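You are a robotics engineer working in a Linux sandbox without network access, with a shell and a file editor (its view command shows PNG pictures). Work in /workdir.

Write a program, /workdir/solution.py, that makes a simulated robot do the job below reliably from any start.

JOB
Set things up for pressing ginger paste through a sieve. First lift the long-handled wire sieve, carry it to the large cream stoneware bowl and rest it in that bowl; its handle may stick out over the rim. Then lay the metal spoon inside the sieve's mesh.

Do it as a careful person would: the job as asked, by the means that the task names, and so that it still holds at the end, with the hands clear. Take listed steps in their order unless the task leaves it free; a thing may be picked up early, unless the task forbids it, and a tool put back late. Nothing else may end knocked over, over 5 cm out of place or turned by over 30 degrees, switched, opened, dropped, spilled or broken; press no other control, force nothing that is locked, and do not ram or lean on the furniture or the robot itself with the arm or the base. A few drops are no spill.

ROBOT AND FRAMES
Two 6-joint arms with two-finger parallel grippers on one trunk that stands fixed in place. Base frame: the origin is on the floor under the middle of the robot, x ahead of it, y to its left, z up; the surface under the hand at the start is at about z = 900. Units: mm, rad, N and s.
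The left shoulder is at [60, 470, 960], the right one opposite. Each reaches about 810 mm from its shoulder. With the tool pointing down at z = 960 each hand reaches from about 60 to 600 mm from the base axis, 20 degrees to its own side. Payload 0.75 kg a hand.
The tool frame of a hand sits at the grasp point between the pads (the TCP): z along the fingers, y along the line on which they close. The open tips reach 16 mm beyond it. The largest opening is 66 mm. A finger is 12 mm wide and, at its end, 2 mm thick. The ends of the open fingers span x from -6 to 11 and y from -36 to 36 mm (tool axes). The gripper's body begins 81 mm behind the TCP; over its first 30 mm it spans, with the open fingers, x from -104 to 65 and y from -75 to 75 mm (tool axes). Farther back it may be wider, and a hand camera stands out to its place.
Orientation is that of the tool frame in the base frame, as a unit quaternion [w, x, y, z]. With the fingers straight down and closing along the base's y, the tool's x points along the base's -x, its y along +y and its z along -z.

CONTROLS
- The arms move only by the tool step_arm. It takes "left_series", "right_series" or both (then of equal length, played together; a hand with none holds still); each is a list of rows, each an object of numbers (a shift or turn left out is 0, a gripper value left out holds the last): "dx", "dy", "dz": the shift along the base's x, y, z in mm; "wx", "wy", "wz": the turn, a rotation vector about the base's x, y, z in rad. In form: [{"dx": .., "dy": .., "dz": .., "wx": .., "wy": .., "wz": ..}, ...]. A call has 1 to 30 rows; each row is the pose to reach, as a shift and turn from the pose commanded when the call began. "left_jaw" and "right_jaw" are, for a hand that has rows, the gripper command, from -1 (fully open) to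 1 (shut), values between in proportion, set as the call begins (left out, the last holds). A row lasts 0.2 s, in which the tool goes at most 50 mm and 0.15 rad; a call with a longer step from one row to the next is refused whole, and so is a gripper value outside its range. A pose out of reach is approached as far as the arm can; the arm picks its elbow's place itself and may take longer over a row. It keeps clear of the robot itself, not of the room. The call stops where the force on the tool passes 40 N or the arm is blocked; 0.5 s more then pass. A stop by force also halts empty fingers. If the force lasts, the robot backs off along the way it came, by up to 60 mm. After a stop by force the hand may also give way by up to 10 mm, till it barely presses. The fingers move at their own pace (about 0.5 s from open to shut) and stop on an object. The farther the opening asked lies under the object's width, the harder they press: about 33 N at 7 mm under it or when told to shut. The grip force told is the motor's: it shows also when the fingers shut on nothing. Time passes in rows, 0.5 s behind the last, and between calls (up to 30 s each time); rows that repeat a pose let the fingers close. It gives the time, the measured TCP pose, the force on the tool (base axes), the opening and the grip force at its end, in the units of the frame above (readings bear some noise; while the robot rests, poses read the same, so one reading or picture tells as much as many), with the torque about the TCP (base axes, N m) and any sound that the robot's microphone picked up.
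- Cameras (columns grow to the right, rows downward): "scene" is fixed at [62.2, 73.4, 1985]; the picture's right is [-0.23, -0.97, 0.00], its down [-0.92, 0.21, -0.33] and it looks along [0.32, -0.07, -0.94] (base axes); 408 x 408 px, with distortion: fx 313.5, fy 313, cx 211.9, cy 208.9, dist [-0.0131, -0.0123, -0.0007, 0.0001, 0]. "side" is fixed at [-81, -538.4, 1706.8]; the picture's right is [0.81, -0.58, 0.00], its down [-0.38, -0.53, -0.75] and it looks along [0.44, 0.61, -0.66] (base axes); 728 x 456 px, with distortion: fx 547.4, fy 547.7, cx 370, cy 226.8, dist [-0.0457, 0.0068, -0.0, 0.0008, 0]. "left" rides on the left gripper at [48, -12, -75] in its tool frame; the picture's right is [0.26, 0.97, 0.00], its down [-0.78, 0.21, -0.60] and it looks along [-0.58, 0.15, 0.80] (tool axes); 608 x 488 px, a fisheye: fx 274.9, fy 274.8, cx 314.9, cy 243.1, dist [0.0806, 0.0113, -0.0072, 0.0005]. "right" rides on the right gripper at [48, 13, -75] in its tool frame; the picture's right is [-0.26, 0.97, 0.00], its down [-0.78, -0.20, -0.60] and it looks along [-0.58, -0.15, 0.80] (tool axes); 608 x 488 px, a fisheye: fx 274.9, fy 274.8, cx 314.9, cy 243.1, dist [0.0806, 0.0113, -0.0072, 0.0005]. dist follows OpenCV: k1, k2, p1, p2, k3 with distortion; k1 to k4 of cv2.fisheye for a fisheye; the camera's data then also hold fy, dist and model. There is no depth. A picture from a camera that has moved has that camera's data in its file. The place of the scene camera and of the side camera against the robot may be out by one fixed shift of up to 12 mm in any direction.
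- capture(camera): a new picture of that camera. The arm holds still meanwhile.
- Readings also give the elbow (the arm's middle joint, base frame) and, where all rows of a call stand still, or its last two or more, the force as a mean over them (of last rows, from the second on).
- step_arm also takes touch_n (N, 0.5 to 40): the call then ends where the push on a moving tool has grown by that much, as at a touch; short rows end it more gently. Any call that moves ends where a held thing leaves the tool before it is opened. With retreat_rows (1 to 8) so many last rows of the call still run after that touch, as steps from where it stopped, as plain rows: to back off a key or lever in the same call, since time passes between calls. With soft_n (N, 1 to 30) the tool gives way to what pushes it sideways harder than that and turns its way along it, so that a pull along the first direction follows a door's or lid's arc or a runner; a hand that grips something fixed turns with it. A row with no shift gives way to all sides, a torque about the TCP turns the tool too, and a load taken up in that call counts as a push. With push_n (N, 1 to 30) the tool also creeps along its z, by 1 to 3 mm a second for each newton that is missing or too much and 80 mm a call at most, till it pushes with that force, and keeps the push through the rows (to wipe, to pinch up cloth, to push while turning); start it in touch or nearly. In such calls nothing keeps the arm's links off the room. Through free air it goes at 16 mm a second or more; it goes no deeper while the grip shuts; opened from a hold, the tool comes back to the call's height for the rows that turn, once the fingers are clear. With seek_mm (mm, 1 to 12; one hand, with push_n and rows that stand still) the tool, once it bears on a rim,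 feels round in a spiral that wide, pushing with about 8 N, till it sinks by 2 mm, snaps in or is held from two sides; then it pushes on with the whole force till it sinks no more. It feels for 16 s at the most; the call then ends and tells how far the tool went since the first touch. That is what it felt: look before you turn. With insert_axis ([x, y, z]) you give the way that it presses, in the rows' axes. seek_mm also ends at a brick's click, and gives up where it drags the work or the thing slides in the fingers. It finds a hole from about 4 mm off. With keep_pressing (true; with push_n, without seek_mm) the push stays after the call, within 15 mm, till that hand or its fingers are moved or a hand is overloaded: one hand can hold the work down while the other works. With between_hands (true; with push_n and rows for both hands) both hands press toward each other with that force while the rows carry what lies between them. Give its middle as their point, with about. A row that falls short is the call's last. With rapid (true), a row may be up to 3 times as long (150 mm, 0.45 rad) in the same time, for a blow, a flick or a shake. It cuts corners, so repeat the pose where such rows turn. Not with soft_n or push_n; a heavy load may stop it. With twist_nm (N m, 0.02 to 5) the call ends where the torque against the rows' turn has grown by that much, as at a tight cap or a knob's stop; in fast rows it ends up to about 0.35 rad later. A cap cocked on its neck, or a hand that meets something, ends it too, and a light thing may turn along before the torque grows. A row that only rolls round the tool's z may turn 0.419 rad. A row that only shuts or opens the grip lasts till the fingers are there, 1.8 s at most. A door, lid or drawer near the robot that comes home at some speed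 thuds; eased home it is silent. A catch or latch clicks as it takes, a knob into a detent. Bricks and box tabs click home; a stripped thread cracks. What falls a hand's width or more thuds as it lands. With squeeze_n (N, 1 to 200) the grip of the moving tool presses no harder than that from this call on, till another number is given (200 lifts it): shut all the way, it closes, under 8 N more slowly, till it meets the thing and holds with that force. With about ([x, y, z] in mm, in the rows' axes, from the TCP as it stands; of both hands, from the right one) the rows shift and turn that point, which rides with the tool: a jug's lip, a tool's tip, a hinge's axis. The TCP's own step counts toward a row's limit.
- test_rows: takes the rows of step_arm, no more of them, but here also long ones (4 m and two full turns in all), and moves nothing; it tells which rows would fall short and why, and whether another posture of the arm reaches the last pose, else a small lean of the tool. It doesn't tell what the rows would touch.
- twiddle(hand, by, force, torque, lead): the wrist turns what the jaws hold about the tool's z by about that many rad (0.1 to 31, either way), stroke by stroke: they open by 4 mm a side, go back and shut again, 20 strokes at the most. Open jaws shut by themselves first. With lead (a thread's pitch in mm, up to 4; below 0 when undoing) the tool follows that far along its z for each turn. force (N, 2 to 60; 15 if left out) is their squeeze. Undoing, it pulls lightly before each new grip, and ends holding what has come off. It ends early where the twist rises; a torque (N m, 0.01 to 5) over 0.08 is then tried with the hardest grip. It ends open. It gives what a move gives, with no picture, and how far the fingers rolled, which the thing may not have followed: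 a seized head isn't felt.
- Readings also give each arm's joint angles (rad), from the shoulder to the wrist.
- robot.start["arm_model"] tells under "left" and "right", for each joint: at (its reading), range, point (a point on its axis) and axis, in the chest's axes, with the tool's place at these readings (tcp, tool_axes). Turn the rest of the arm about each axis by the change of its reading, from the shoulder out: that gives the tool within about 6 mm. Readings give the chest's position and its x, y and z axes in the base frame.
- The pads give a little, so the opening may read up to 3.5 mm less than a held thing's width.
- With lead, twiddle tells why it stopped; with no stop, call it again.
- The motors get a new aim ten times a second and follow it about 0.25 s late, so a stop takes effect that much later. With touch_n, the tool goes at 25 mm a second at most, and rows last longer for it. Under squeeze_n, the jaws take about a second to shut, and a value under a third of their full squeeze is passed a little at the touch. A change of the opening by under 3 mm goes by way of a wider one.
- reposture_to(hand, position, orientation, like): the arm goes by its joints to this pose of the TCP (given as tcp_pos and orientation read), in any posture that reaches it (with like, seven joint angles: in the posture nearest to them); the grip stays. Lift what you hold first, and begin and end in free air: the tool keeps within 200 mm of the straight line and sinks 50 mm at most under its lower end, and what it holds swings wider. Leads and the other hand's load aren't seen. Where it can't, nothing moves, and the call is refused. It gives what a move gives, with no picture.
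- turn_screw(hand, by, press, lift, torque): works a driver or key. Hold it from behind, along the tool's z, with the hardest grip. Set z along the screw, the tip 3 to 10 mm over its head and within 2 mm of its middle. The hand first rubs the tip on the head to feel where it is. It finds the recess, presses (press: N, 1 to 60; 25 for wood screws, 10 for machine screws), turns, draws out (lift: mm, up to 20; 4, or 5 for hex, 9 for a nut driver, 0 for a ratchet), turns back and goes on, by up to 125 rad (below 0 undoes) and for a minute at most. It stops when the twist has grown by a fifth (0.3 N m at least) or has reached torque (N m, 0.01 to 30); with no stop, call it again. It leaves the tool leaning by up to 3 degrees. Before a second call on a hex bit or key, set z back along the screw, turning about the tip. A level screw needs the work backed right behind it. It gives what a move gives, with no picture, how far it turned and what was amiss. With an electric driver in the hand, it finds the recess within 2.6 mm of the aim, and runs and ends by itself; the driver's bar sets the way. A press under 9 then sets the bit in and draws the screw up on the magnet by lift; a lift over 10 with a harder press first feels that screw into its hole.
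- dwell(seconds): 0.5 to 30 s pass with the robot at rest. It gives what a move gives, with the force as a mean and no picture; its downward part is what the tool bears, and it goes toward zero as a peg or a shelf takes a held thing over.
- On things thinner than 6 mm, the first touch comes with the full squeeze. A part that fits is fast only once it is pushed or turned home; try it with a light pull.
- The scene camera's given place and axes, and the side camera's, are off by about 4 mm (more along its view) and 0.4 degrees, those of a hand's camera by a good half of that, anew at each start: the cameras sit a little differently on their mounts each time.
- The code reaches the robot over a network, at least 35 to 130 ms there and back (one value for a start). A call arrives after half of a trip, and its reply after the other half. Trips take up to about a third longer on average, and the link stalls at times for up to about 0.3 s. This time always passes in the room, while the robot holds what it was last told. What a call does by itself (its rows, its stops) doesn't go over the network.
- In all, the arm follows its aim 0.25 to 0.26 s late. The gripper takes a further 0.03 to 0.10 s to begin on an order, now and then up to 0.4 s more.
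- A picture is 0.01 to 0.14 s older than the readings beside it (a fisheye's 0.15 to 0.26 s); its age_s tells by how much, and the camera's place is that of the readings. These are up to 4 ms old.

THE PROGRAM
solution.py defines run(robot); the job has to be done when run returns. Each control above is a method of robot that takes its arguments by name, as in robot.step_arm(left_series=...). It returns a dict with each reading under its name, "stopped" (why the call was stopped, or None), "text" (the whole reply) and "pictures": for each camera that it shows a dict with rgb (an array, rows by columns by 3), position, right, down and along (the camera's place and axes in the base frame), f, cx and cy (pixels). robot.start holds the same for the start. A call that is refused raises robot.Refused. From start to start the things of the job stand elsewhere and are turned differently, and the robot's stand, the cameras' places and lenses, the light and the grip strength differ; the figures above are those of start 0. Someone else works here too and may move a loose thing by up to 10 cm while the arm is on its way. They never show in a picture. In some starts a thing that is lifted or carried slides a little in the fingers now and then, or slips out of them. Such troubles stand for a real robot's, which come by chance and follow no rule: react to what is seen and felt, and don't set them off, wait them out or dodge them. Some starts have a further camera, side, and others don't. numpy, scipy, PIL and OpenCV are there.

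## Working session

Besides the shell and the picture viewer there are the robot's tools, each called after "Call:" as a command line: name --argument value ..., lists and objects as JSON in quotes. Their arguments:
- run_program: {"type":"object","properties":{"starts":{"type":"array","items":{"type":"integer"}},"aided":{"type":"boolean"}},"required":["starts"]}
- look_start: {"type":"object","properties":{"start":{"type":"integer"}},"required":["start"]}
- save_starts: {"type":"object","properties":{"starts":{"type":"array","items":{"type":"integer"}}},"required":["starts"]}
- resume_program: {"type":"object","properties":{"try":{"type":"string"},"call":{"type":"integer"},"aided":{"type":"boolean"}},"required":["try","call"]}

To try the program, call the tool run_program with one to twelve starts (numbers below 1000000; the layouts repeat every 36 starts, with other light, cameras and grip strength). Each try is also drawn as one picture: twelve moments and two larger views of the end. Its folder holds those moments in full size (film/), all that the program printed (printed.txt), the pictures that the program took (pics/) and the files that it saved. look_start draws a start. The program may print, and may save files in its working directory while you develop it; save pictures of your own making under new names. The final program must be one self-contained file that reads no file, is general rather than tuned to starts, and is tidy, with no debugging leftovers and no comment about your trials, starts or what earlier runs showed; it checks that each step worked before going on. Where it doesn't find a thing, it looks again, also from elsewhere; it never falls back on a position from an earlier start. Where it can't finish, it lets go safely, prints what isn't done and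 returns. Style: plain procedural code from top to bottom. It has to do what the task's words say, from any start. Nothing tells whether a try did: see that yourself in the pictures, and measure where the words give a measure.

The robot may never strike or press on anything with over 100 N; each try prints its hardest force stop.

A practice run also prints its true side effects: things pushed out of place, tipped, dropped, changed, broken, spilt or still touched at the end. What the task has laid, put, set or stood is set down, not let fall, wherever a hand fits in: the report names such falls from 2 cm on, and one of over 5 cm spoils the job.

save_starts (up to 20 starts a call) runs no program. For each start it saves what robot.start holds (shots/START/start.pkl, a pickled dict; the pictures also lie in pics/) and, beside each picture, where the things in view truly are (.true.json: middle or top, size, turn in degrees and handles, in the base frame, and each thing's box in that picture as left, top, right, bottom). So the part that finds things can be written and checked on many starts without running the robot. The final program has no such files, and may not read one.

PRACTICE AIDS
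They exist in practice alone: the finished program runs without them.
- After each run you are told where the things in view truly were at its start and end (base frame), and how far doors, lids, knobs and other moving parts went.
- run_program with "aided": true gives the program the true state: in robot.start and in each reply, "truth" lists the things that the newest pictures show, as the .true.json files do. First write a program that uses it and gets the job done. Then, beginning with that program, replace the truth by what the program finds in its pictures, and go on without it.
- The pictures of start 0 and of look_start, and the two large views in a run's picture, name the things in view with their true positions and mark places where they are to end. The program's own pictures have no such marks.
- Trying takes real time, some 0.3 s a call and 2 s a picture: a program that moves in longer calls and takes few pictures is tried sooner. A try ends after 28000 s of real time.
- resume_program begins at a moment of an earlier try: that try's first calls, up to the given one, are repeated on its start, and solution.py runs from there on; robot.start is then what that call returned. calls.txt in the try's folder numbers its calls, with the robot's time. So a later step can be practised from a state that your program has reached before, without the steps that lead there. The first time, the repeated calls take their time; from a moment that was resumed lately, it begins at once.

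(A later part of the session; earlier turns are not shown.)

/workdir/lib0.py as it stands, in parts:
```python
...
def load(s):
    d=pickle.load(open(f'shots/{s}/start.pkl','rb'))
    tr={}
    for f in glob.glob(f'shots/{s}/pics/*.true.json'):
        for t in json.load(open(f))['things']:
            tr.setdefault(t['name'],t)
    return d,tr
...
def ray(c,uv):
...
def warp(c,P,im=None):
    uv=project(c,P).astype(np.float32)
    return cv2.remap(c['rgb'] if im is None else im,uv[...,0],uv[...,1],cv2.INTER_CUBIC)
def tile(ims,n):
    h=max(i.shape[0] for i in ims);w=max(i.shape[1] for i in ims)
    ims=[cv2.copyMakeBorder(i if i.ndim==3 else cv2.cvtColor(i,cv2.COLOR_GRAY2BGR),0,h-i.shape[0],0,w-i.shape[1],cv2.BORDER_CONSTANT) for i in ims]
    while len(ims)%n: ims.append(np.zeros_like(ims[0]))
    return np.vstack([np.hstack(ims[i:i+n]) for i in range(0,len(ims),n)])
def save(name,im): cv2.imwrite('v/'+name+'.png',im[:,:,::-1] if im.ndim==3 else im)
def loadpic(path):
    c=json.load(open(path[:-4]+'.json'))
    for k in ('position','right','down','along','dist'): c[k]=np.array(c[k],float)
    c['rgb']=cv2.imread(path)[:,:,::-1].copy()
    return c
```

View /workdir/v/a.png

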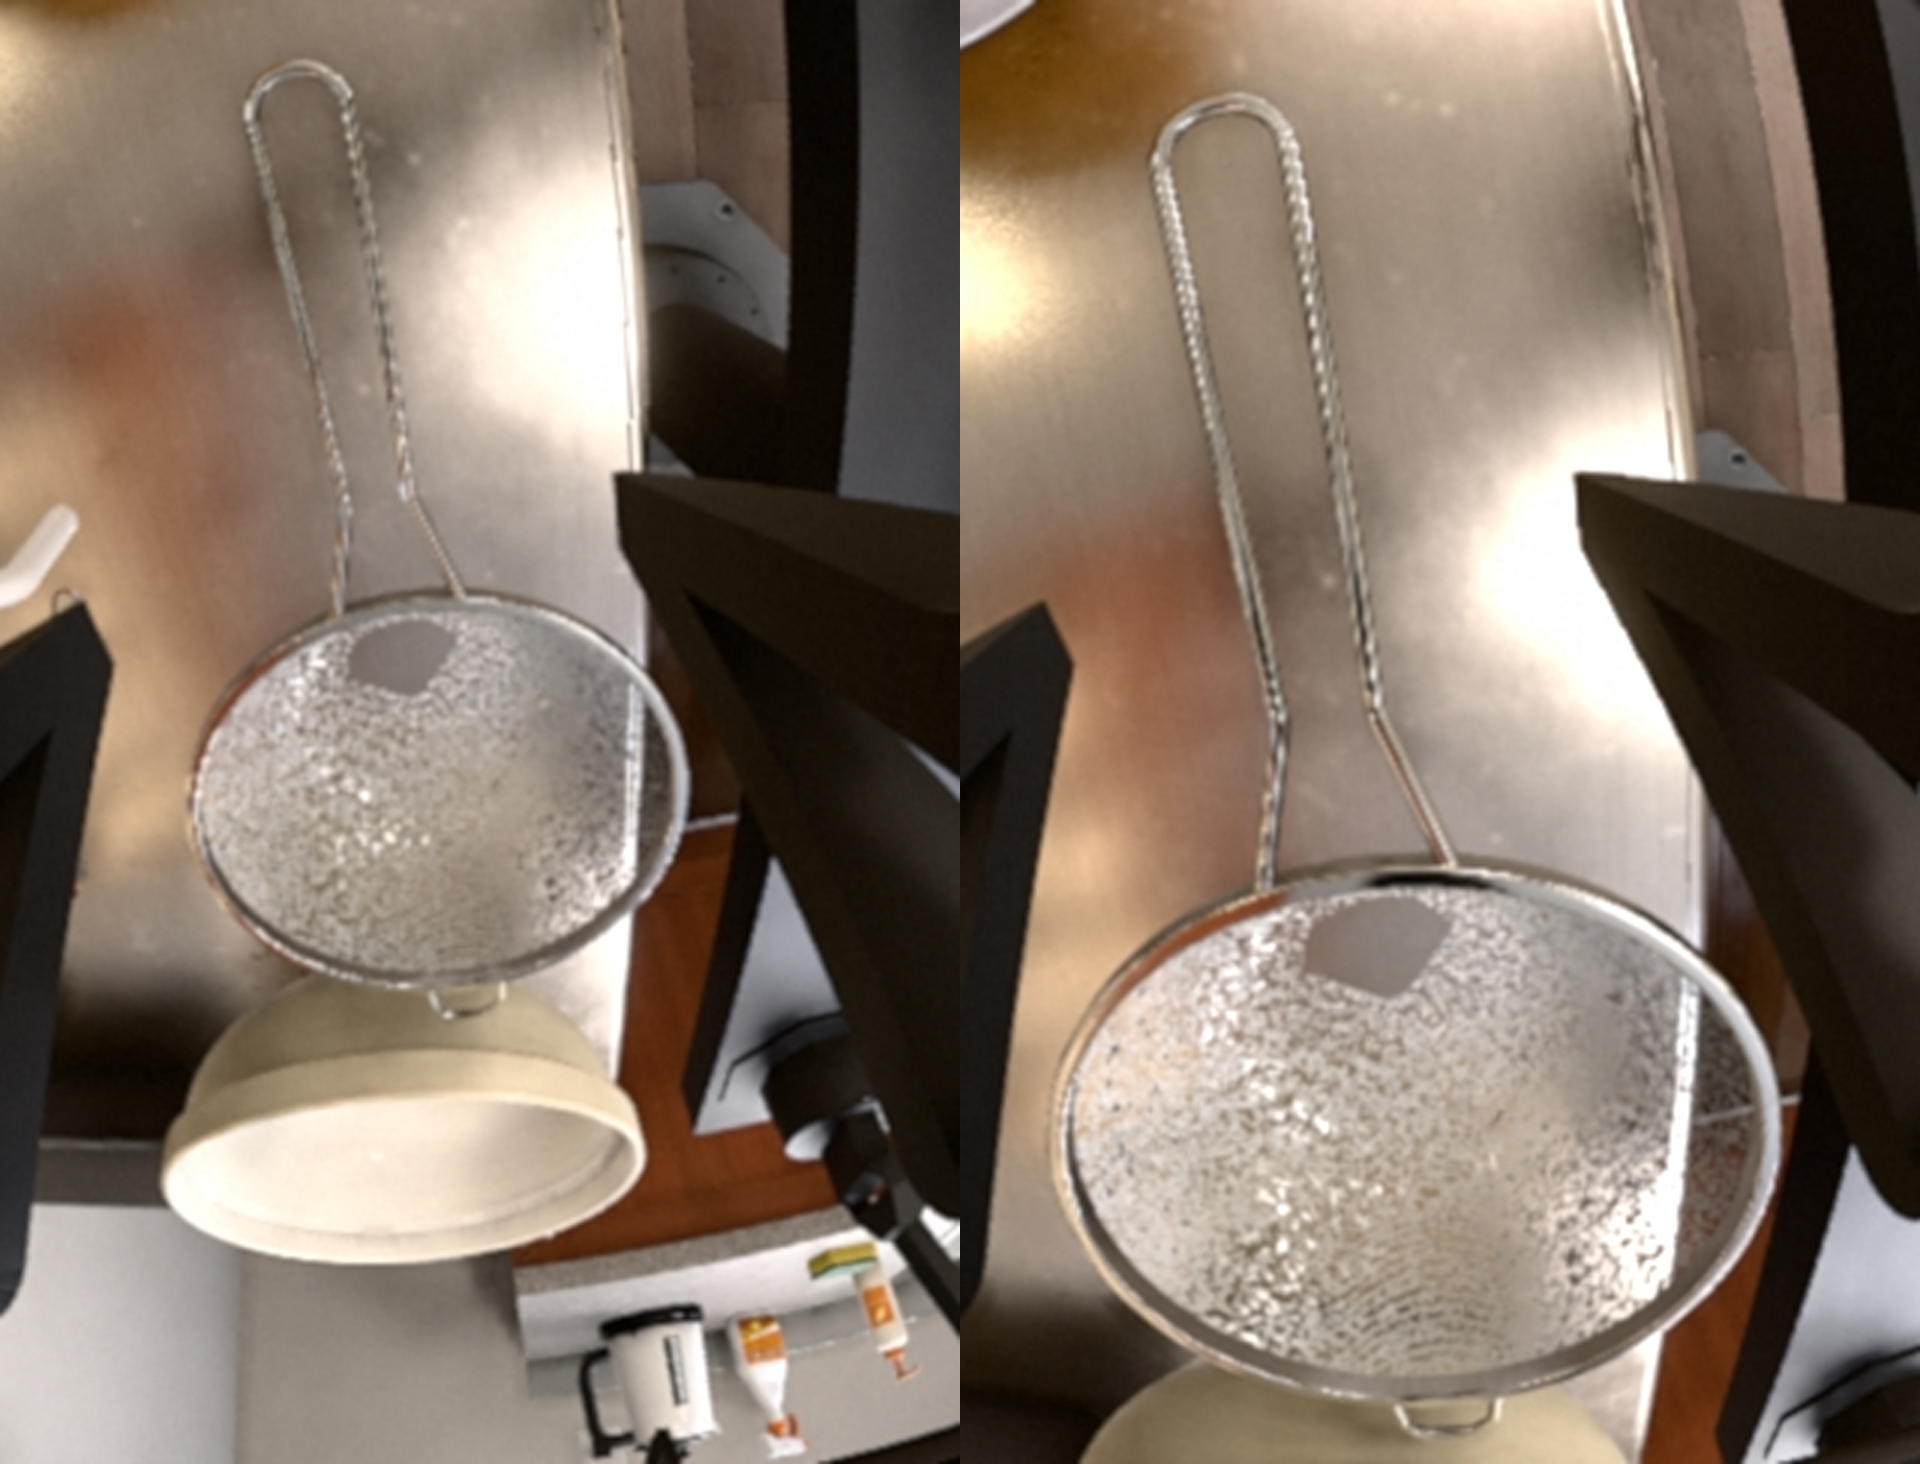

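```bash
cd /workdir; cat > fit1.py <<'E'
from lib0 import *
from scipy.optimize import least_squares
def px(p,off=0): 
    p=np.array(p,float); return np.c_[(p[:,0]-off+0.5)/3-0.5+200,(p[:,1]+0.5)/3-0.5]
V=[]
V.append((loadpic('runs/003_start2/pics/005_right.png'),
 px([(186,800),(205,715),(260,650),(400,589),(520,600),(620,655),(680,735),(690,790),(660,880),(580,955),(440,990),(320,975),(235,915)]),
 px([(302,66),(250,112),(348,98),(346,512),(408,492),(337,612),(461,598),(470,1015)])))
V.append((loadpic('runs/003_start2/pics/013_right.png'),
 px([(1050,1140),(1075,1040),(1150,945),(1360,857),(1530,865),(1660,925),(1750,1020),(1778,1110),(1750,1230),(1640,1340),(1420,1400),(1260,1380),(1120,1290)],960),
 px([(1225,103),(1160,160),(1290,140),(1280,722),(1373,708),(1265,888),(1450,862),(1450,1432)],960)))
for c,rim,f in V:
    C0=np.array([400,-112,975.])
    def res(x):
        R=Rot.from_rotvec([x[3],x[4],0]).as_matrix();n=R[:,2];C=x[:3]
        d=ray(c,rim);t=((C-c['position'])@n)/(d@n);P=c['position']+d*t[:,None]
        return np.linalg.norm(P-C,axis=1)-85
    o=least_squares(res,np.r_[C0,0.1,0]);x=o.x
    R=Rot.from_rotvec([x[3],x[4],0]).as_matrix();n=R[:,2];C=x[:3]
    d=ray(c,f);t=((C-c['position'])@n)/(d@n);P=c['position']+d*t[:,None]
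    print(x[:3].round(1),np.degrees(x[3:]).round(1),o.fun.round(1));print(((P-C)@R).round(1))
E
python3 fit1.py
python3 -c "
from lib0 import *
ims=[]
for s in [2,10,15,18,22,35,3,11]:
    d,tr=load(s)
    c=d['pictures']['scene'];m=np.array(tr['sieve']['centre'])
    a,b=np.meshgrid(np.arange(-200,200,.5),np.arange(-110,110,.5))
    P=np.stack([m[0]+b,m[1]+a,971+a*0.125],-1)
    im=warp(c,P)
    for t in range(-200,200,50): cv2.line(im,(400+2*t,0),(400+2*t,440 if t==0 else 20),(255,0,0),1)
    ims.append(im)
save('a',tile(ims,2))
"
```

```text
[ 406.9 -143.5  983. ] [4.9 4.1] [-0.7 -0.1  0.   1.  -0.2 -1.2  0.1  0.7  0.1  0.3 -1.7  1.7 -0.2]
[[ -17.3 -221.9    0. ]
 [  -2.6 -214.9   -0. ]
 [ -25.6 -211.5    0. ]
 [   1.6 -111.     0. ]
 [ -15.9 -112.5   -0. ]
 [  11.7  -83.     0. ]
 [ -23.5  -79.2   -0. ]
 [   5.3  100.5   -0. ]]
[ 408.7 -136.8  981.3] [ 4.  -0.1] [ 0.2 -0.9 -0.2  0.9  0.7 -0.8 -0.8 -0.   0.8  0.4 -1.6  1.1  0.2]
[[ -14.6 -224.5    0. ]
 [  -1.  -217.4   -0. ]
 [ -23.9 -214.    -0. ]
 [   2.3 -114.1   -0. ]
 [ -14.5 -113.    -0. ]
 [  13.1  -83.1    0. ]
 [ -22.3  -81.2   -0. ]
 [   6.4  101.8   -0. ]]
```

View /workdir/v/a.png

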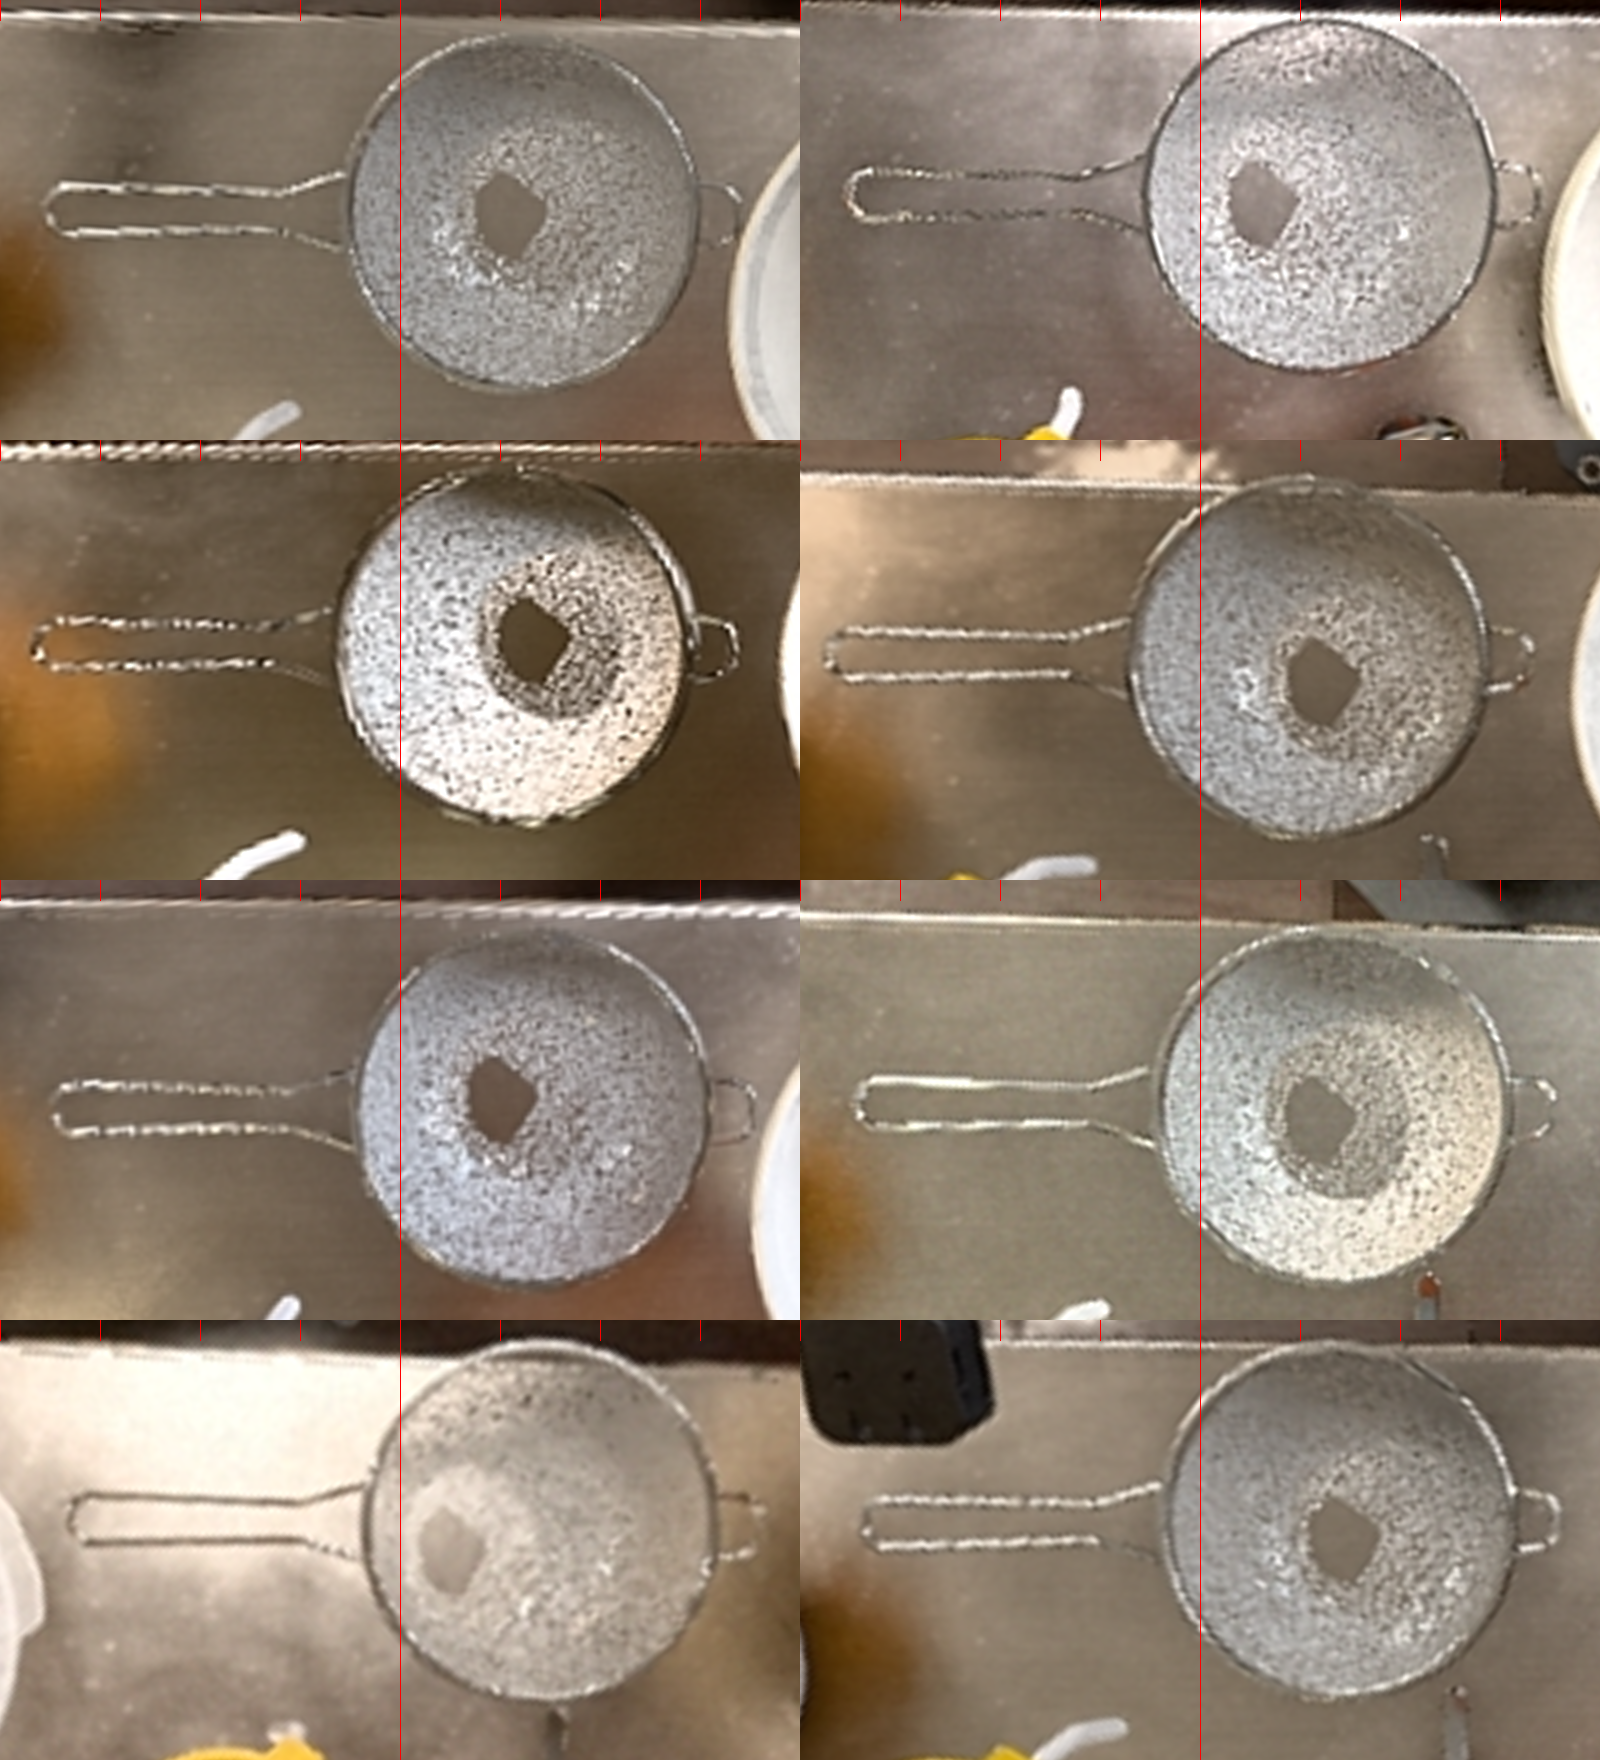

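```bash
cd /workdir; python3 -c "
from lib0 import *
ims=[]
for s in range(36):
    d,tr=load(s)
    c=d['pictures']['scene'];m=np.array(tr['spoon']['centre']);y=np.radians(tr['spoon']['yaw'])
    a,b=np.meshgrid(np.arange(-130,130,.6),np.arange(-45,45,.6))
    P=np.stack([m[0]+a*np.cos(y)+b*np.sin(y),m[1]+a*np.sin(y)-b*np.cos(y),909+a*0],-1)
    im=warp(c,P)
    cv2.putText(im,str(s),(5,20),0,0.6,(255,255,0),2)
    ims.append(im)
save('a',tile(ims,4))
"
```

```text
(no output)
```

View /workdir/v/a.png

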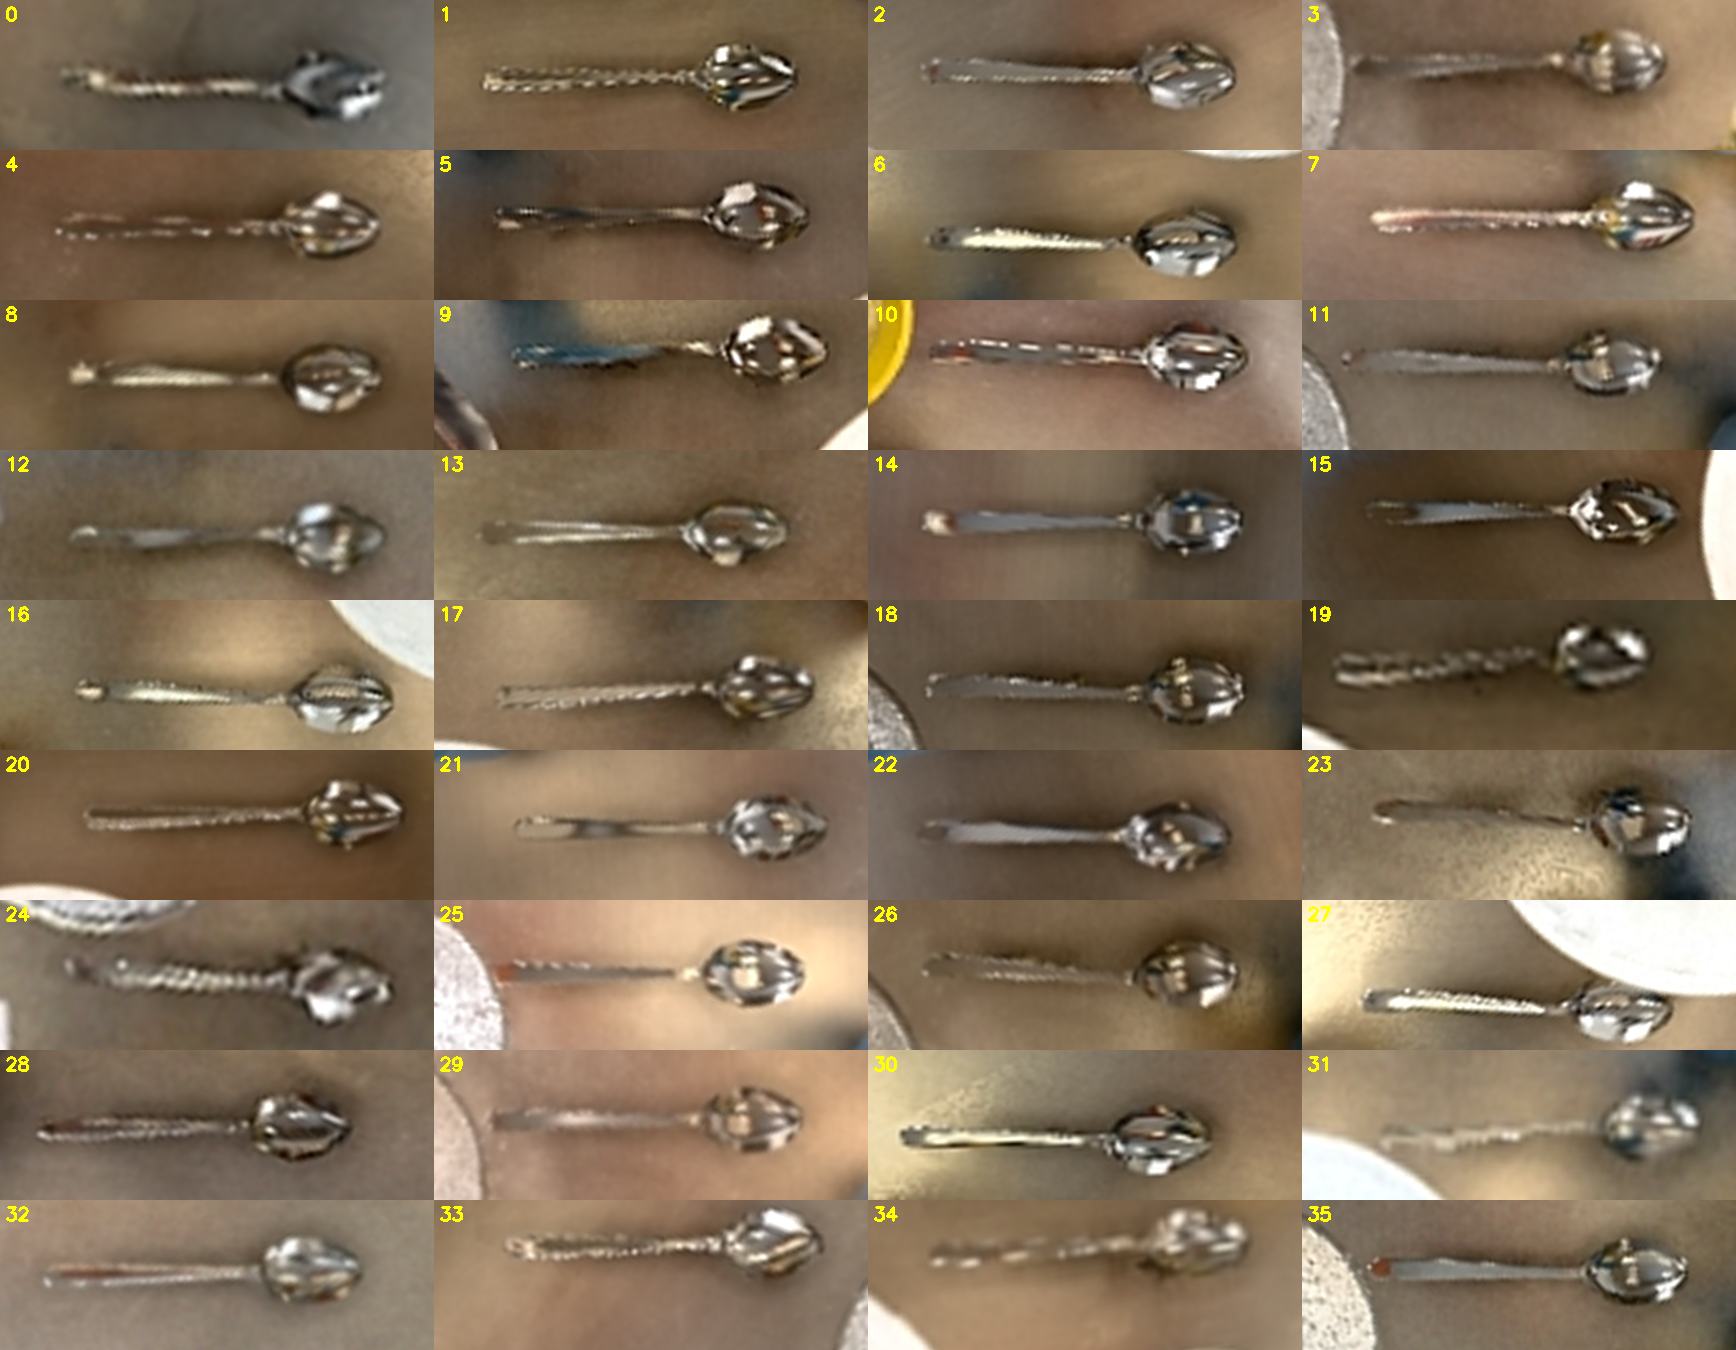

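```bash
cd /workdir
cat > dev.py <<'E'
import numpy as np, pickle
from scipy.spatial.transform import Rotation as Rot
np.set_printoptions(suppress=True, precision=1)
DOWN = Rot.from_quat([0, 1, 0, 0])
def ori(yaw, tilt, roll=0):
    return Rot.from_euler('ZYX', [yaw, -tilt, roll], degrees=True) * DOWN
def pose(r, hand):
    q = r[hand+'_orientation']
    return np.array(r[hand+'_tcp_pos'], float), Rot.from_quat([q[1], q[2], q[3], q[0]])
class D:
    def __init__(s, robot):
        s.robot = robot; s.r = robot.start; s.tr = {}; s.upd(s.r)
    def upd(s, r):
        for t in r.get('truth', []): s.tr[t['name']] = t
    def rel(s, hand, d, w=(0,0,0), step=30, hold=2, **kw):
        d = np.array(d, float); w = np.array(w, float)
        n = int(max(np.ceil(np.linalg.norm(d) / step), np.ceil(np.linalg.norm(w) / 0.1), 1))
        n = min(n, 30 - hold)
        rows = [dict(zip(('dx','dy','dz','wx','wy','wz'), map(float, np.r_[d, w] * min(1, (i + 1) / n)))) for i in range(n + hold)]
        s.r = s.robot.step_arm(**{hand+'_series': rows}, **kw)
        return s.r
    def show(s, hand, tag=''):
        p, R = pose(s.r, hand)
        e = (R * DOWN.inv()).as_euler('ZYX', degrees=True) * [1, -1, 1]
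        print(tag, 't', s.r['t'], p, e, 'F', np.array(s.r.get(hand+'_mean force', s.r[hand+'_force'])), 'T', s.r[hand+'_ft_torque'], 'w', s.r[hand+'_grip_width'], s.r[hand+'_grasp_force'], s.r['stopped'], [l for l in s.r['text'].split('\n') if 'sound' in l or 'heard' in l])
    def go(s, hand, p, R, passes=1, tag='go', **kw):
        for i in range(passes):
            mp, mR = pose(s.r, hand)
            s.rel(hand, np.array(p) - mp, (R * mR.inv()).as_rotvec(), **kw)
        s.show(hand, tag)
    def jaw(s, hand, v, **kw):
        s.rel(hand, [0,0,0], hold=4, **{hand+'_jaw': v}, **kw); s.show(hand, 'jaw')
    def snap(s, *cams):
        for c in cams:
            r = s.robot.capture(camera=c); s.upd(r)
    def truth(s, *names):
        for n in names:
            t = s.tr[n]; print('   TRUE', n, t['centre'], t['yaw'], t['tilt'], t['foot_top_z'], t.get('handles'))
E
cat dev.py > solution.py; cat >> solution.py <<'E'
def run(robot):
    d = D(robot); h = 'right'
    s = d.tr['sieve']; m = np.array(s['centre']); b = np.array(d.tr['stoneware mixing bowl']['centre'])
    # gripper portraits
    d.go('left', [330, 150, 1250], ori(-90, 60))
    d.go(h, [330, -60, 1200], ori(0, 0)); d.snap('left')
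    d.go(h, [330, -60, 1200], ori(90, 0)); d.snap('left')
    d.jaw(h, 1); d.snap('left', 'right'); d.jaw(h, 0); d.snap('right'); d.jaw(h, -1)
    d.go('left', [300, 470, 1160], ori(0, 0))
    xs = 140
    g = np.array([m[0], m[1] + 63 - xs, 980 - 0.11 * xs])
    R = ori(90, 10)
    d.go(h, g + [0, -10, 70], R, 2)
    d.snap('right')
    d.go(h, g, R, 2, step=15)
    d.snap('right', 'side'); d.truth('sieve')
    d.jaw(h, 1)
    d.snap('right', 'side'); d.truth('sieve')
    d.go(h, g + [0, 0, 40], R, step=10)
    d.snap('right', 'side'); d.truth('sieve')
    d.go(h, g + [0, 0, 180], ori(90, 10), step=20)
    d.snap('right', 'side'); d.truth('sieve')
    u = np.array([np.cos(np.radians(60)), np.sin(np.radians(60)), 0])
    p = np.r_[b[:2], 1160] - u * 150
    d.go(h, p, ori(60, 0), step=20)
    d.snap('right', 'side', 'scene'); d.truth('sieve')
    d.go(h, p - [0, 0, 80], ori(60, -10), step=20)
    d.snap('right', 'side', 'scene'); d.truth('sieve')
    for i in range(6):
        d.rel(h, [0, 0, -10], step=5); d.show(h); d.snap('side'); d.truth('sieve')
    d.snap('right')
    d.jaw(h, -1)
    d.snap('right', 'side'); d.truth('sieve')
    d.rel(h, [0, 0, 100], step=15)
    d.snap('right', 'side', 'scene'); d.truth('sieve', 'stoneware mixing bowl')
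E
```

```text
(no output)
```

Call:
run_program --starts '[2]' --aided true

```text
start 2: the program ran to its end; ended at 52 s after 56 calls; force stops 0; side effects: none; picture: runs/004_start2/film.png
truly, at the start (base frame, mm): sieve middle [400.0, -180.0, 946.0], turned -90.0 degrees; stoneware mixing bowl middle [450.0, 120.0, 962.0], turned -90.0 degrees; spoon middle [569.0, -116.0, 909.0], turned 63.0 degrees; batter tub lid middle [473.0, -485.0, 1105.0], turned -90.0 degrees; batter tub middle [473.0, -485.0, 1003.0], turned -90.0 degrees; yellow citrus reamer middle [574.0, -287.0, 1030.0], turned -90.0 degrees; spare tub lid middle [627.0, -659.0, 1107.0], turned -90.0 degrees; juicer cup middle [566.0, -286.0, 961.0], turned -90.0 degrees; spare tub middle [627.0, -662.0, 1004.0], turned -90.0 degrees
truly, at the end (base frame, mm): sieve middle [387.0, -136.0, 943.0], turned -104.0 degrees; stoneware mixing bowl middle [450.0, 120.0, 962.0], turned -90.0 degrees; spoon middle [569.0, -116.0, 909.0], turned 63.0 degrees; yellow citrus reamer middle [574.0, -287.0, 1030.0], turned -90.0 degrees; juicer cup middle [566.0, -286.0, 961.0], turned -90.0 degrees; hand soap pump middle [725.0, -136.0, 1091.0], slid to -0.0 (shut 0.0, open 12.0); gold jar lid middle [694.0, -203.0, 1022.0], turned -70.0 degrees; batter tub lid middle [473.0, -485.0, 1105.0], turned -90.0 degrees; ginger paste jar middle [694.0, -203.0, 962.0], turned -70.0 degrees; hand soap bottle middle [733.0, -140.0, 986.0], turned -65.0 degrees; batter tub middle [473.0, -485.0, 1003.0], turned -90.0 degrees; front lid clip middle [788.0, -216.0, 1100.0], turned to 0.0 degrees (shut 0.0, open 110.0); steel milk jug middle [669.0, -336.0, 947.0], turned -150.0 degrees
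truly, parts that move: hand soap pump slides from 0 (shut) to 12 (open) mm: -0 at the start, -0 to -0 on the way, -0 at the end; front lid clip turns from 0 (shut) to 110 (open) degrees: 0 at the start, 0 to 0 on the way, 0 at the end
-1.2 -0.4  3.9] T [0.19, -0.18, -0.05] w 23.4 32.9 None []
   TRUE sieve [394.0, -181.0, 946.0] -87.0 0 [899.0, 993.0] [[399.0, -289.0, 960.0]]
go t 32.7 [ 399. -259.  988.] [89.9  8.9  1.8] F [-4.5 -2.1 -9.7] T [0.11, -0.29, -0.04] w 23.4 32.9 None []
   TRUE sieve [395.0, -183.0, 970.0] -87.0 2 [919.0, 1021.0] [[400.0, -291.0, 986.0]]
go t 35.5 [ 402.3 -256.9 1156.7] [89.9 10.5 -1.1] F [-15.7  -8.2 -15. ] T [-0.06, -0.32, -0.05] w 23.4 33.5 None []
   TRUE sieve [397.0, -181.0, 1140.0] -87.0 1 [1091.0, 1189.0] [[403.0, -289.0, 1154.0]]
go t 37.7 [ 387.8 -127.9 1158.6] [74.8  5.4 -0.5] F [-6.2 -7.6 -5.2] T [0.12, -0.11, 0.09] w 23.4 33.3 None []
   TRUE sieve [400.0, -54.0, 1144.0] -101.0 4 [1085.0, 1203.0] [[379.0, -159.0, 1166.0]]
go t 38.8 [ 386.4 -122.  1150. ] [73.8  4.2  0.1] F [-5.5 -6.  -4.9] T [0.15, -0.17, 0.08] w 23.4 33.3 None []
   TRUE sieve [399.0, -49.0, 1127.0] -102.0 7 [1059.0, 1195.0] [[377.0, -152.0, 1153.0]]
 t 40.5 [ 389.4 -118.9 1118.8] [73.3  1.9  1.3] F [12.2 12.3  4. ] T [-0.34, 0.35, -0.01] w 23.4 33.5 None []
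   TRUE sieve [400.0, -48.0, 1090.0] -102.0 10 [1012.0, 1168.0] [[378.0, -150.0, 1122.0]]
 t 41.9 [ 390.1 -118.9 1112.5] [73.5  2.6  0.9] F [23.4 25.1 15.5] T [-0.37, 0.33, -0.01] w 23.4 32.9 None []
   TRUE sieve [401.0, -48.0, 1084.0] -102.0 9 [1008.0, 1160.0] [[379.0, -150.0, 1115.0]]
 t 43.4 [ 390.2 -118.9 1106.6] [73.6  3.2  0.6] F [21.5 21.9 15.7] T [-0.22, 0.25, 0.02] w 23.4 32.8 None []
   TRUE sieve [401.0, -47.0, 1079.0] -102.0 9 [1005.0, 1153.0] [[379.0, -150.0, 1109.0]]
 t 44.9 [ 389.4 -120.5 1100. ] [73.6  3.8  0.5] F [18.1 18.6 16.2] T [0.01, 0.22, -0.01] w 23.4 33.3 None []
   TRUE sieve [401.0, -48.0, 1076.0] -103.0 6 [1011.0, 1141.0] [[378.0, -152.0, 1100.0]]
 t 46.4 [ 388.9 -122.  1090.3] [73.5  3.8  0.5] F [17.9 17.7 14.6] T [0.02, 0.22, 0.0] w 23.4 33.1 None []
   TRUE sieve [401.0, -48.0, 1072.0] -103.0 2 [1021.0, 1124.0] [[378.0, -153.0, 1088.0]]
 t 47.9 [ 388.8 -122.4 1081.8] [73.5  3.8  0.3] F [17.  17.1 13.9] T [-0.07, 0.2, -0.04] w 23.4 33.1 None []
   TRUE sieve [401.0, -47.0, 1069.0] -103.0 4 [1009.0, 1129.0] [[377.0, -153.0, 1077.0]]
jaw t 49.9 [ 388.8 -122.4 1077.9] [73.6  3.6  0.2] F [16.9 16.3 10.8] T [-0.19, 0.26, 0.1] w 65.9 0.0 None []
   TRUE sieve [387.0, -136.0, 943.0] -104.0 16 [850.0, 1036.0] [[361.0, -241.0, 927.0]]
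   TRUE sieve [387.0, -136.0, 943.0] -104.0 16 [850.0, 1036.0] [[361.0, -241.0, 927.0]]
   TRUE stoneware mixing bowl [450.0, 120.0, 962.0] -90.0 0 [900.0, 1025.0] None
```

```bash
cd /workdir; head -22 runs/004_start2/printed.txt; ls runs/004_start2/pics/*.png | xargs -n1 basename | tr '\n' ' '; cat > sheet.py <<'E'
import sys
from lib0 import *
run,cam,n=sys.argv[1],sys.argv[2],int(sys.argv[3]); sc=float(sys.argv[4]) if len(sys.argv)>4 else 1
sel=sys.argv[5] if len(sys.argv)>5 else ':'
fs=sorted(f for c in cam.split(',') for f in glob.glob(f'runs/{run}*/pics/*_{c}.png'))
fs=eval(f'fs[{sel}]') if ':' in sel else [fs[int(i)] for i in sel.split(',')]
ims=[]
for f in fs:
    im=cv2.resize(cv2.imread(f)[:,:,::-1],None,fx=sc,fy=sc,interpolation=cv2.INTER_AREA).copy()
    cv2.putText(im,os.path.basename(f)[:-4],(5,18),0,0.55,(255,255,0),2); ims.append(im)
save('a',tile(ims,n))
E
python3 sheet.py 004 left,right 3 0.9 2:11
```

```text
go t 4.8 [ 330.9  151.3 1245.4] [-88.4  59.9  -1.7] F [-8.6  6.4 -8.2] T [0.26, 0.07, -0.17] w 65.9 0.1 None []
go t 7.8 [ 322.8 -149.2 1188.4] [ 0.1  0.2 -0.3] F [-14.6 -18.6 -21.6] T [0.27, -0.2, 0.09] w 65.9 0.1 None []
go t 8.7 [ 322.6 -148.3 1188.1] [ 2.6  0.2 -0.3] F [-14.5 -18.7 -19.6] T [-0.2, 0.07, -0.06] w 65.9 0.1 None []
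jaw t 10.8 [ 323.1 -146.2 1188. ] [ 3.   0.5 -0.2] F [-12.1 -15.8 -16.3] T [0.24, -0.12, 0.0] w 0.0 26.0 None []
jaw t 12.8 [ 323.2 -146.3 1187.8] [ 3.   0.5 -0.2] F [-3.4 -4.8 -2.8] T [-0.02, 0.12, -0.01] w 33.1 0.0 None []
jaw t 14.7 [ 323.3 -146.3 1187.6] [ 2.9  0.4 -0.4] F [-0.2 -1.2  1.7] T [-0.07, 0.15, 0.05] w 65.9 0.1 None []
go t 19.4 [ 297.7  469.2 1164.6] [-1.   0.3  0. ] F [-3.3 -1.  -2.3] T [-0.08, -0.06, -0.08] w 65.9 0.1 None []
go t 24.8 [ 400.9 -267.6 1030.3] [89.9  9.8  0.4] F [16.7  7.7  5.2] T [-0.08, 0.34, 0.04] w 65.9 0.0 None []
go t 28.3 [ 397.4 -257.2  964.4] [90.1 10.1  0.2] F [2.3 0.9 6.4] T [-0.26, 0.26, 0.16] w 65.9 0.0 None []
   TRUE sieve [400.0, -180.0, 946.0] -90.0 0 [900.0, 993.0] [[400.0, -288.0, 961.0]]
jaw t 30.5 [ 397.4 -257.3  963.6] [90.1 10.   0.2] F [-1.2 -0.4  3.9] T [0.19, -0.18, -0.05] w 23.4 32.9 None []
   TRUE sieve [394.0, -181.0, 946.0] -87.0 0 [899.0, 993.0] [[399.0, -289.0, 960.0]]
go t 32.7 [ 399. -259.  988.] [89.9  8.9  1.8] F [-4.5 -2.1 -9.7] T [0.11, -0.29, -0.04] w 23.4 32.9 None []
   TRUE sieve [395.0, -183.0, 970.0] -87.0 2 [919.0, 1021.0] [[400.0, -291.0, 986.0]]
go t 35.5 [ 402.3 -256.9 1156.7] [89.9 10.5 -1.1] F [-15.7  -8.2 -15. ] T [-0.06, -0.32, -0.05] w 23.4 33.5 None []
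   TRUE sieve [397.0, -181.0, 1140.0] -87.0 1 [1091.0, 1189.0] [[403.0, -289.0, 1154.0]]
go t 37.7 [ 387.8 -127.9 1158.6] [74.8  5.4 -0.5] F [-6.2 -7.6 -5.2] T [0.12, -0.11, 0.09] w 23.4 33.3 None []
   TRUE sieve [400.0, -54.0, 1144.0] -101.0 4 [1085.0, 1203.0] [[379.0, -159.0, 1166.0]]
go t 38.8 [ 386.4 -122.  1150. ] [73.8  4.2  0.1] F [-5.5 -6.  -4.9] T [0.15, -0.17, 0.08] w 23.4 33.3 None []
   TRUE sieve [399.0, -49.0, 1127.0] -102.0 7 [1059.0, 1195.0] [[377.0, -152.0, 1153.0]]
 t 40.5 [ 389.4 -118.9 1118.8] [73.3  1.9  1.3] F [12.2 12.3  4. ] T [-0.34, 0.35, -0.01] w 23.4 33.5 None []
   TRUE sieve [400.0, -48.0, 1090.0] -102.0 10 [1012.0, 1168.0] [[378.0, -150.0, 1122.0]]
000_left.png 000_right.png 000_scene.png 000_side.png 004_left.png 006_left.png 008_left.png 009_right.png 011_right.png 019_right.png 022_right.png 023_side.png 026_right.png 027_side.png 029_right.png 030_side.png 032_right.png 034_side.png 036_right.png 037_side.png 038_scene.png 040_right.png 041_side.png 042_scene.png 044_side.png 046_side.png 048_side.png 051_side.png 053_side.png 055_side.png 056_right.png 058_right.png 060_side.png 062_right.png 063_side.png 064_scene.png 
```

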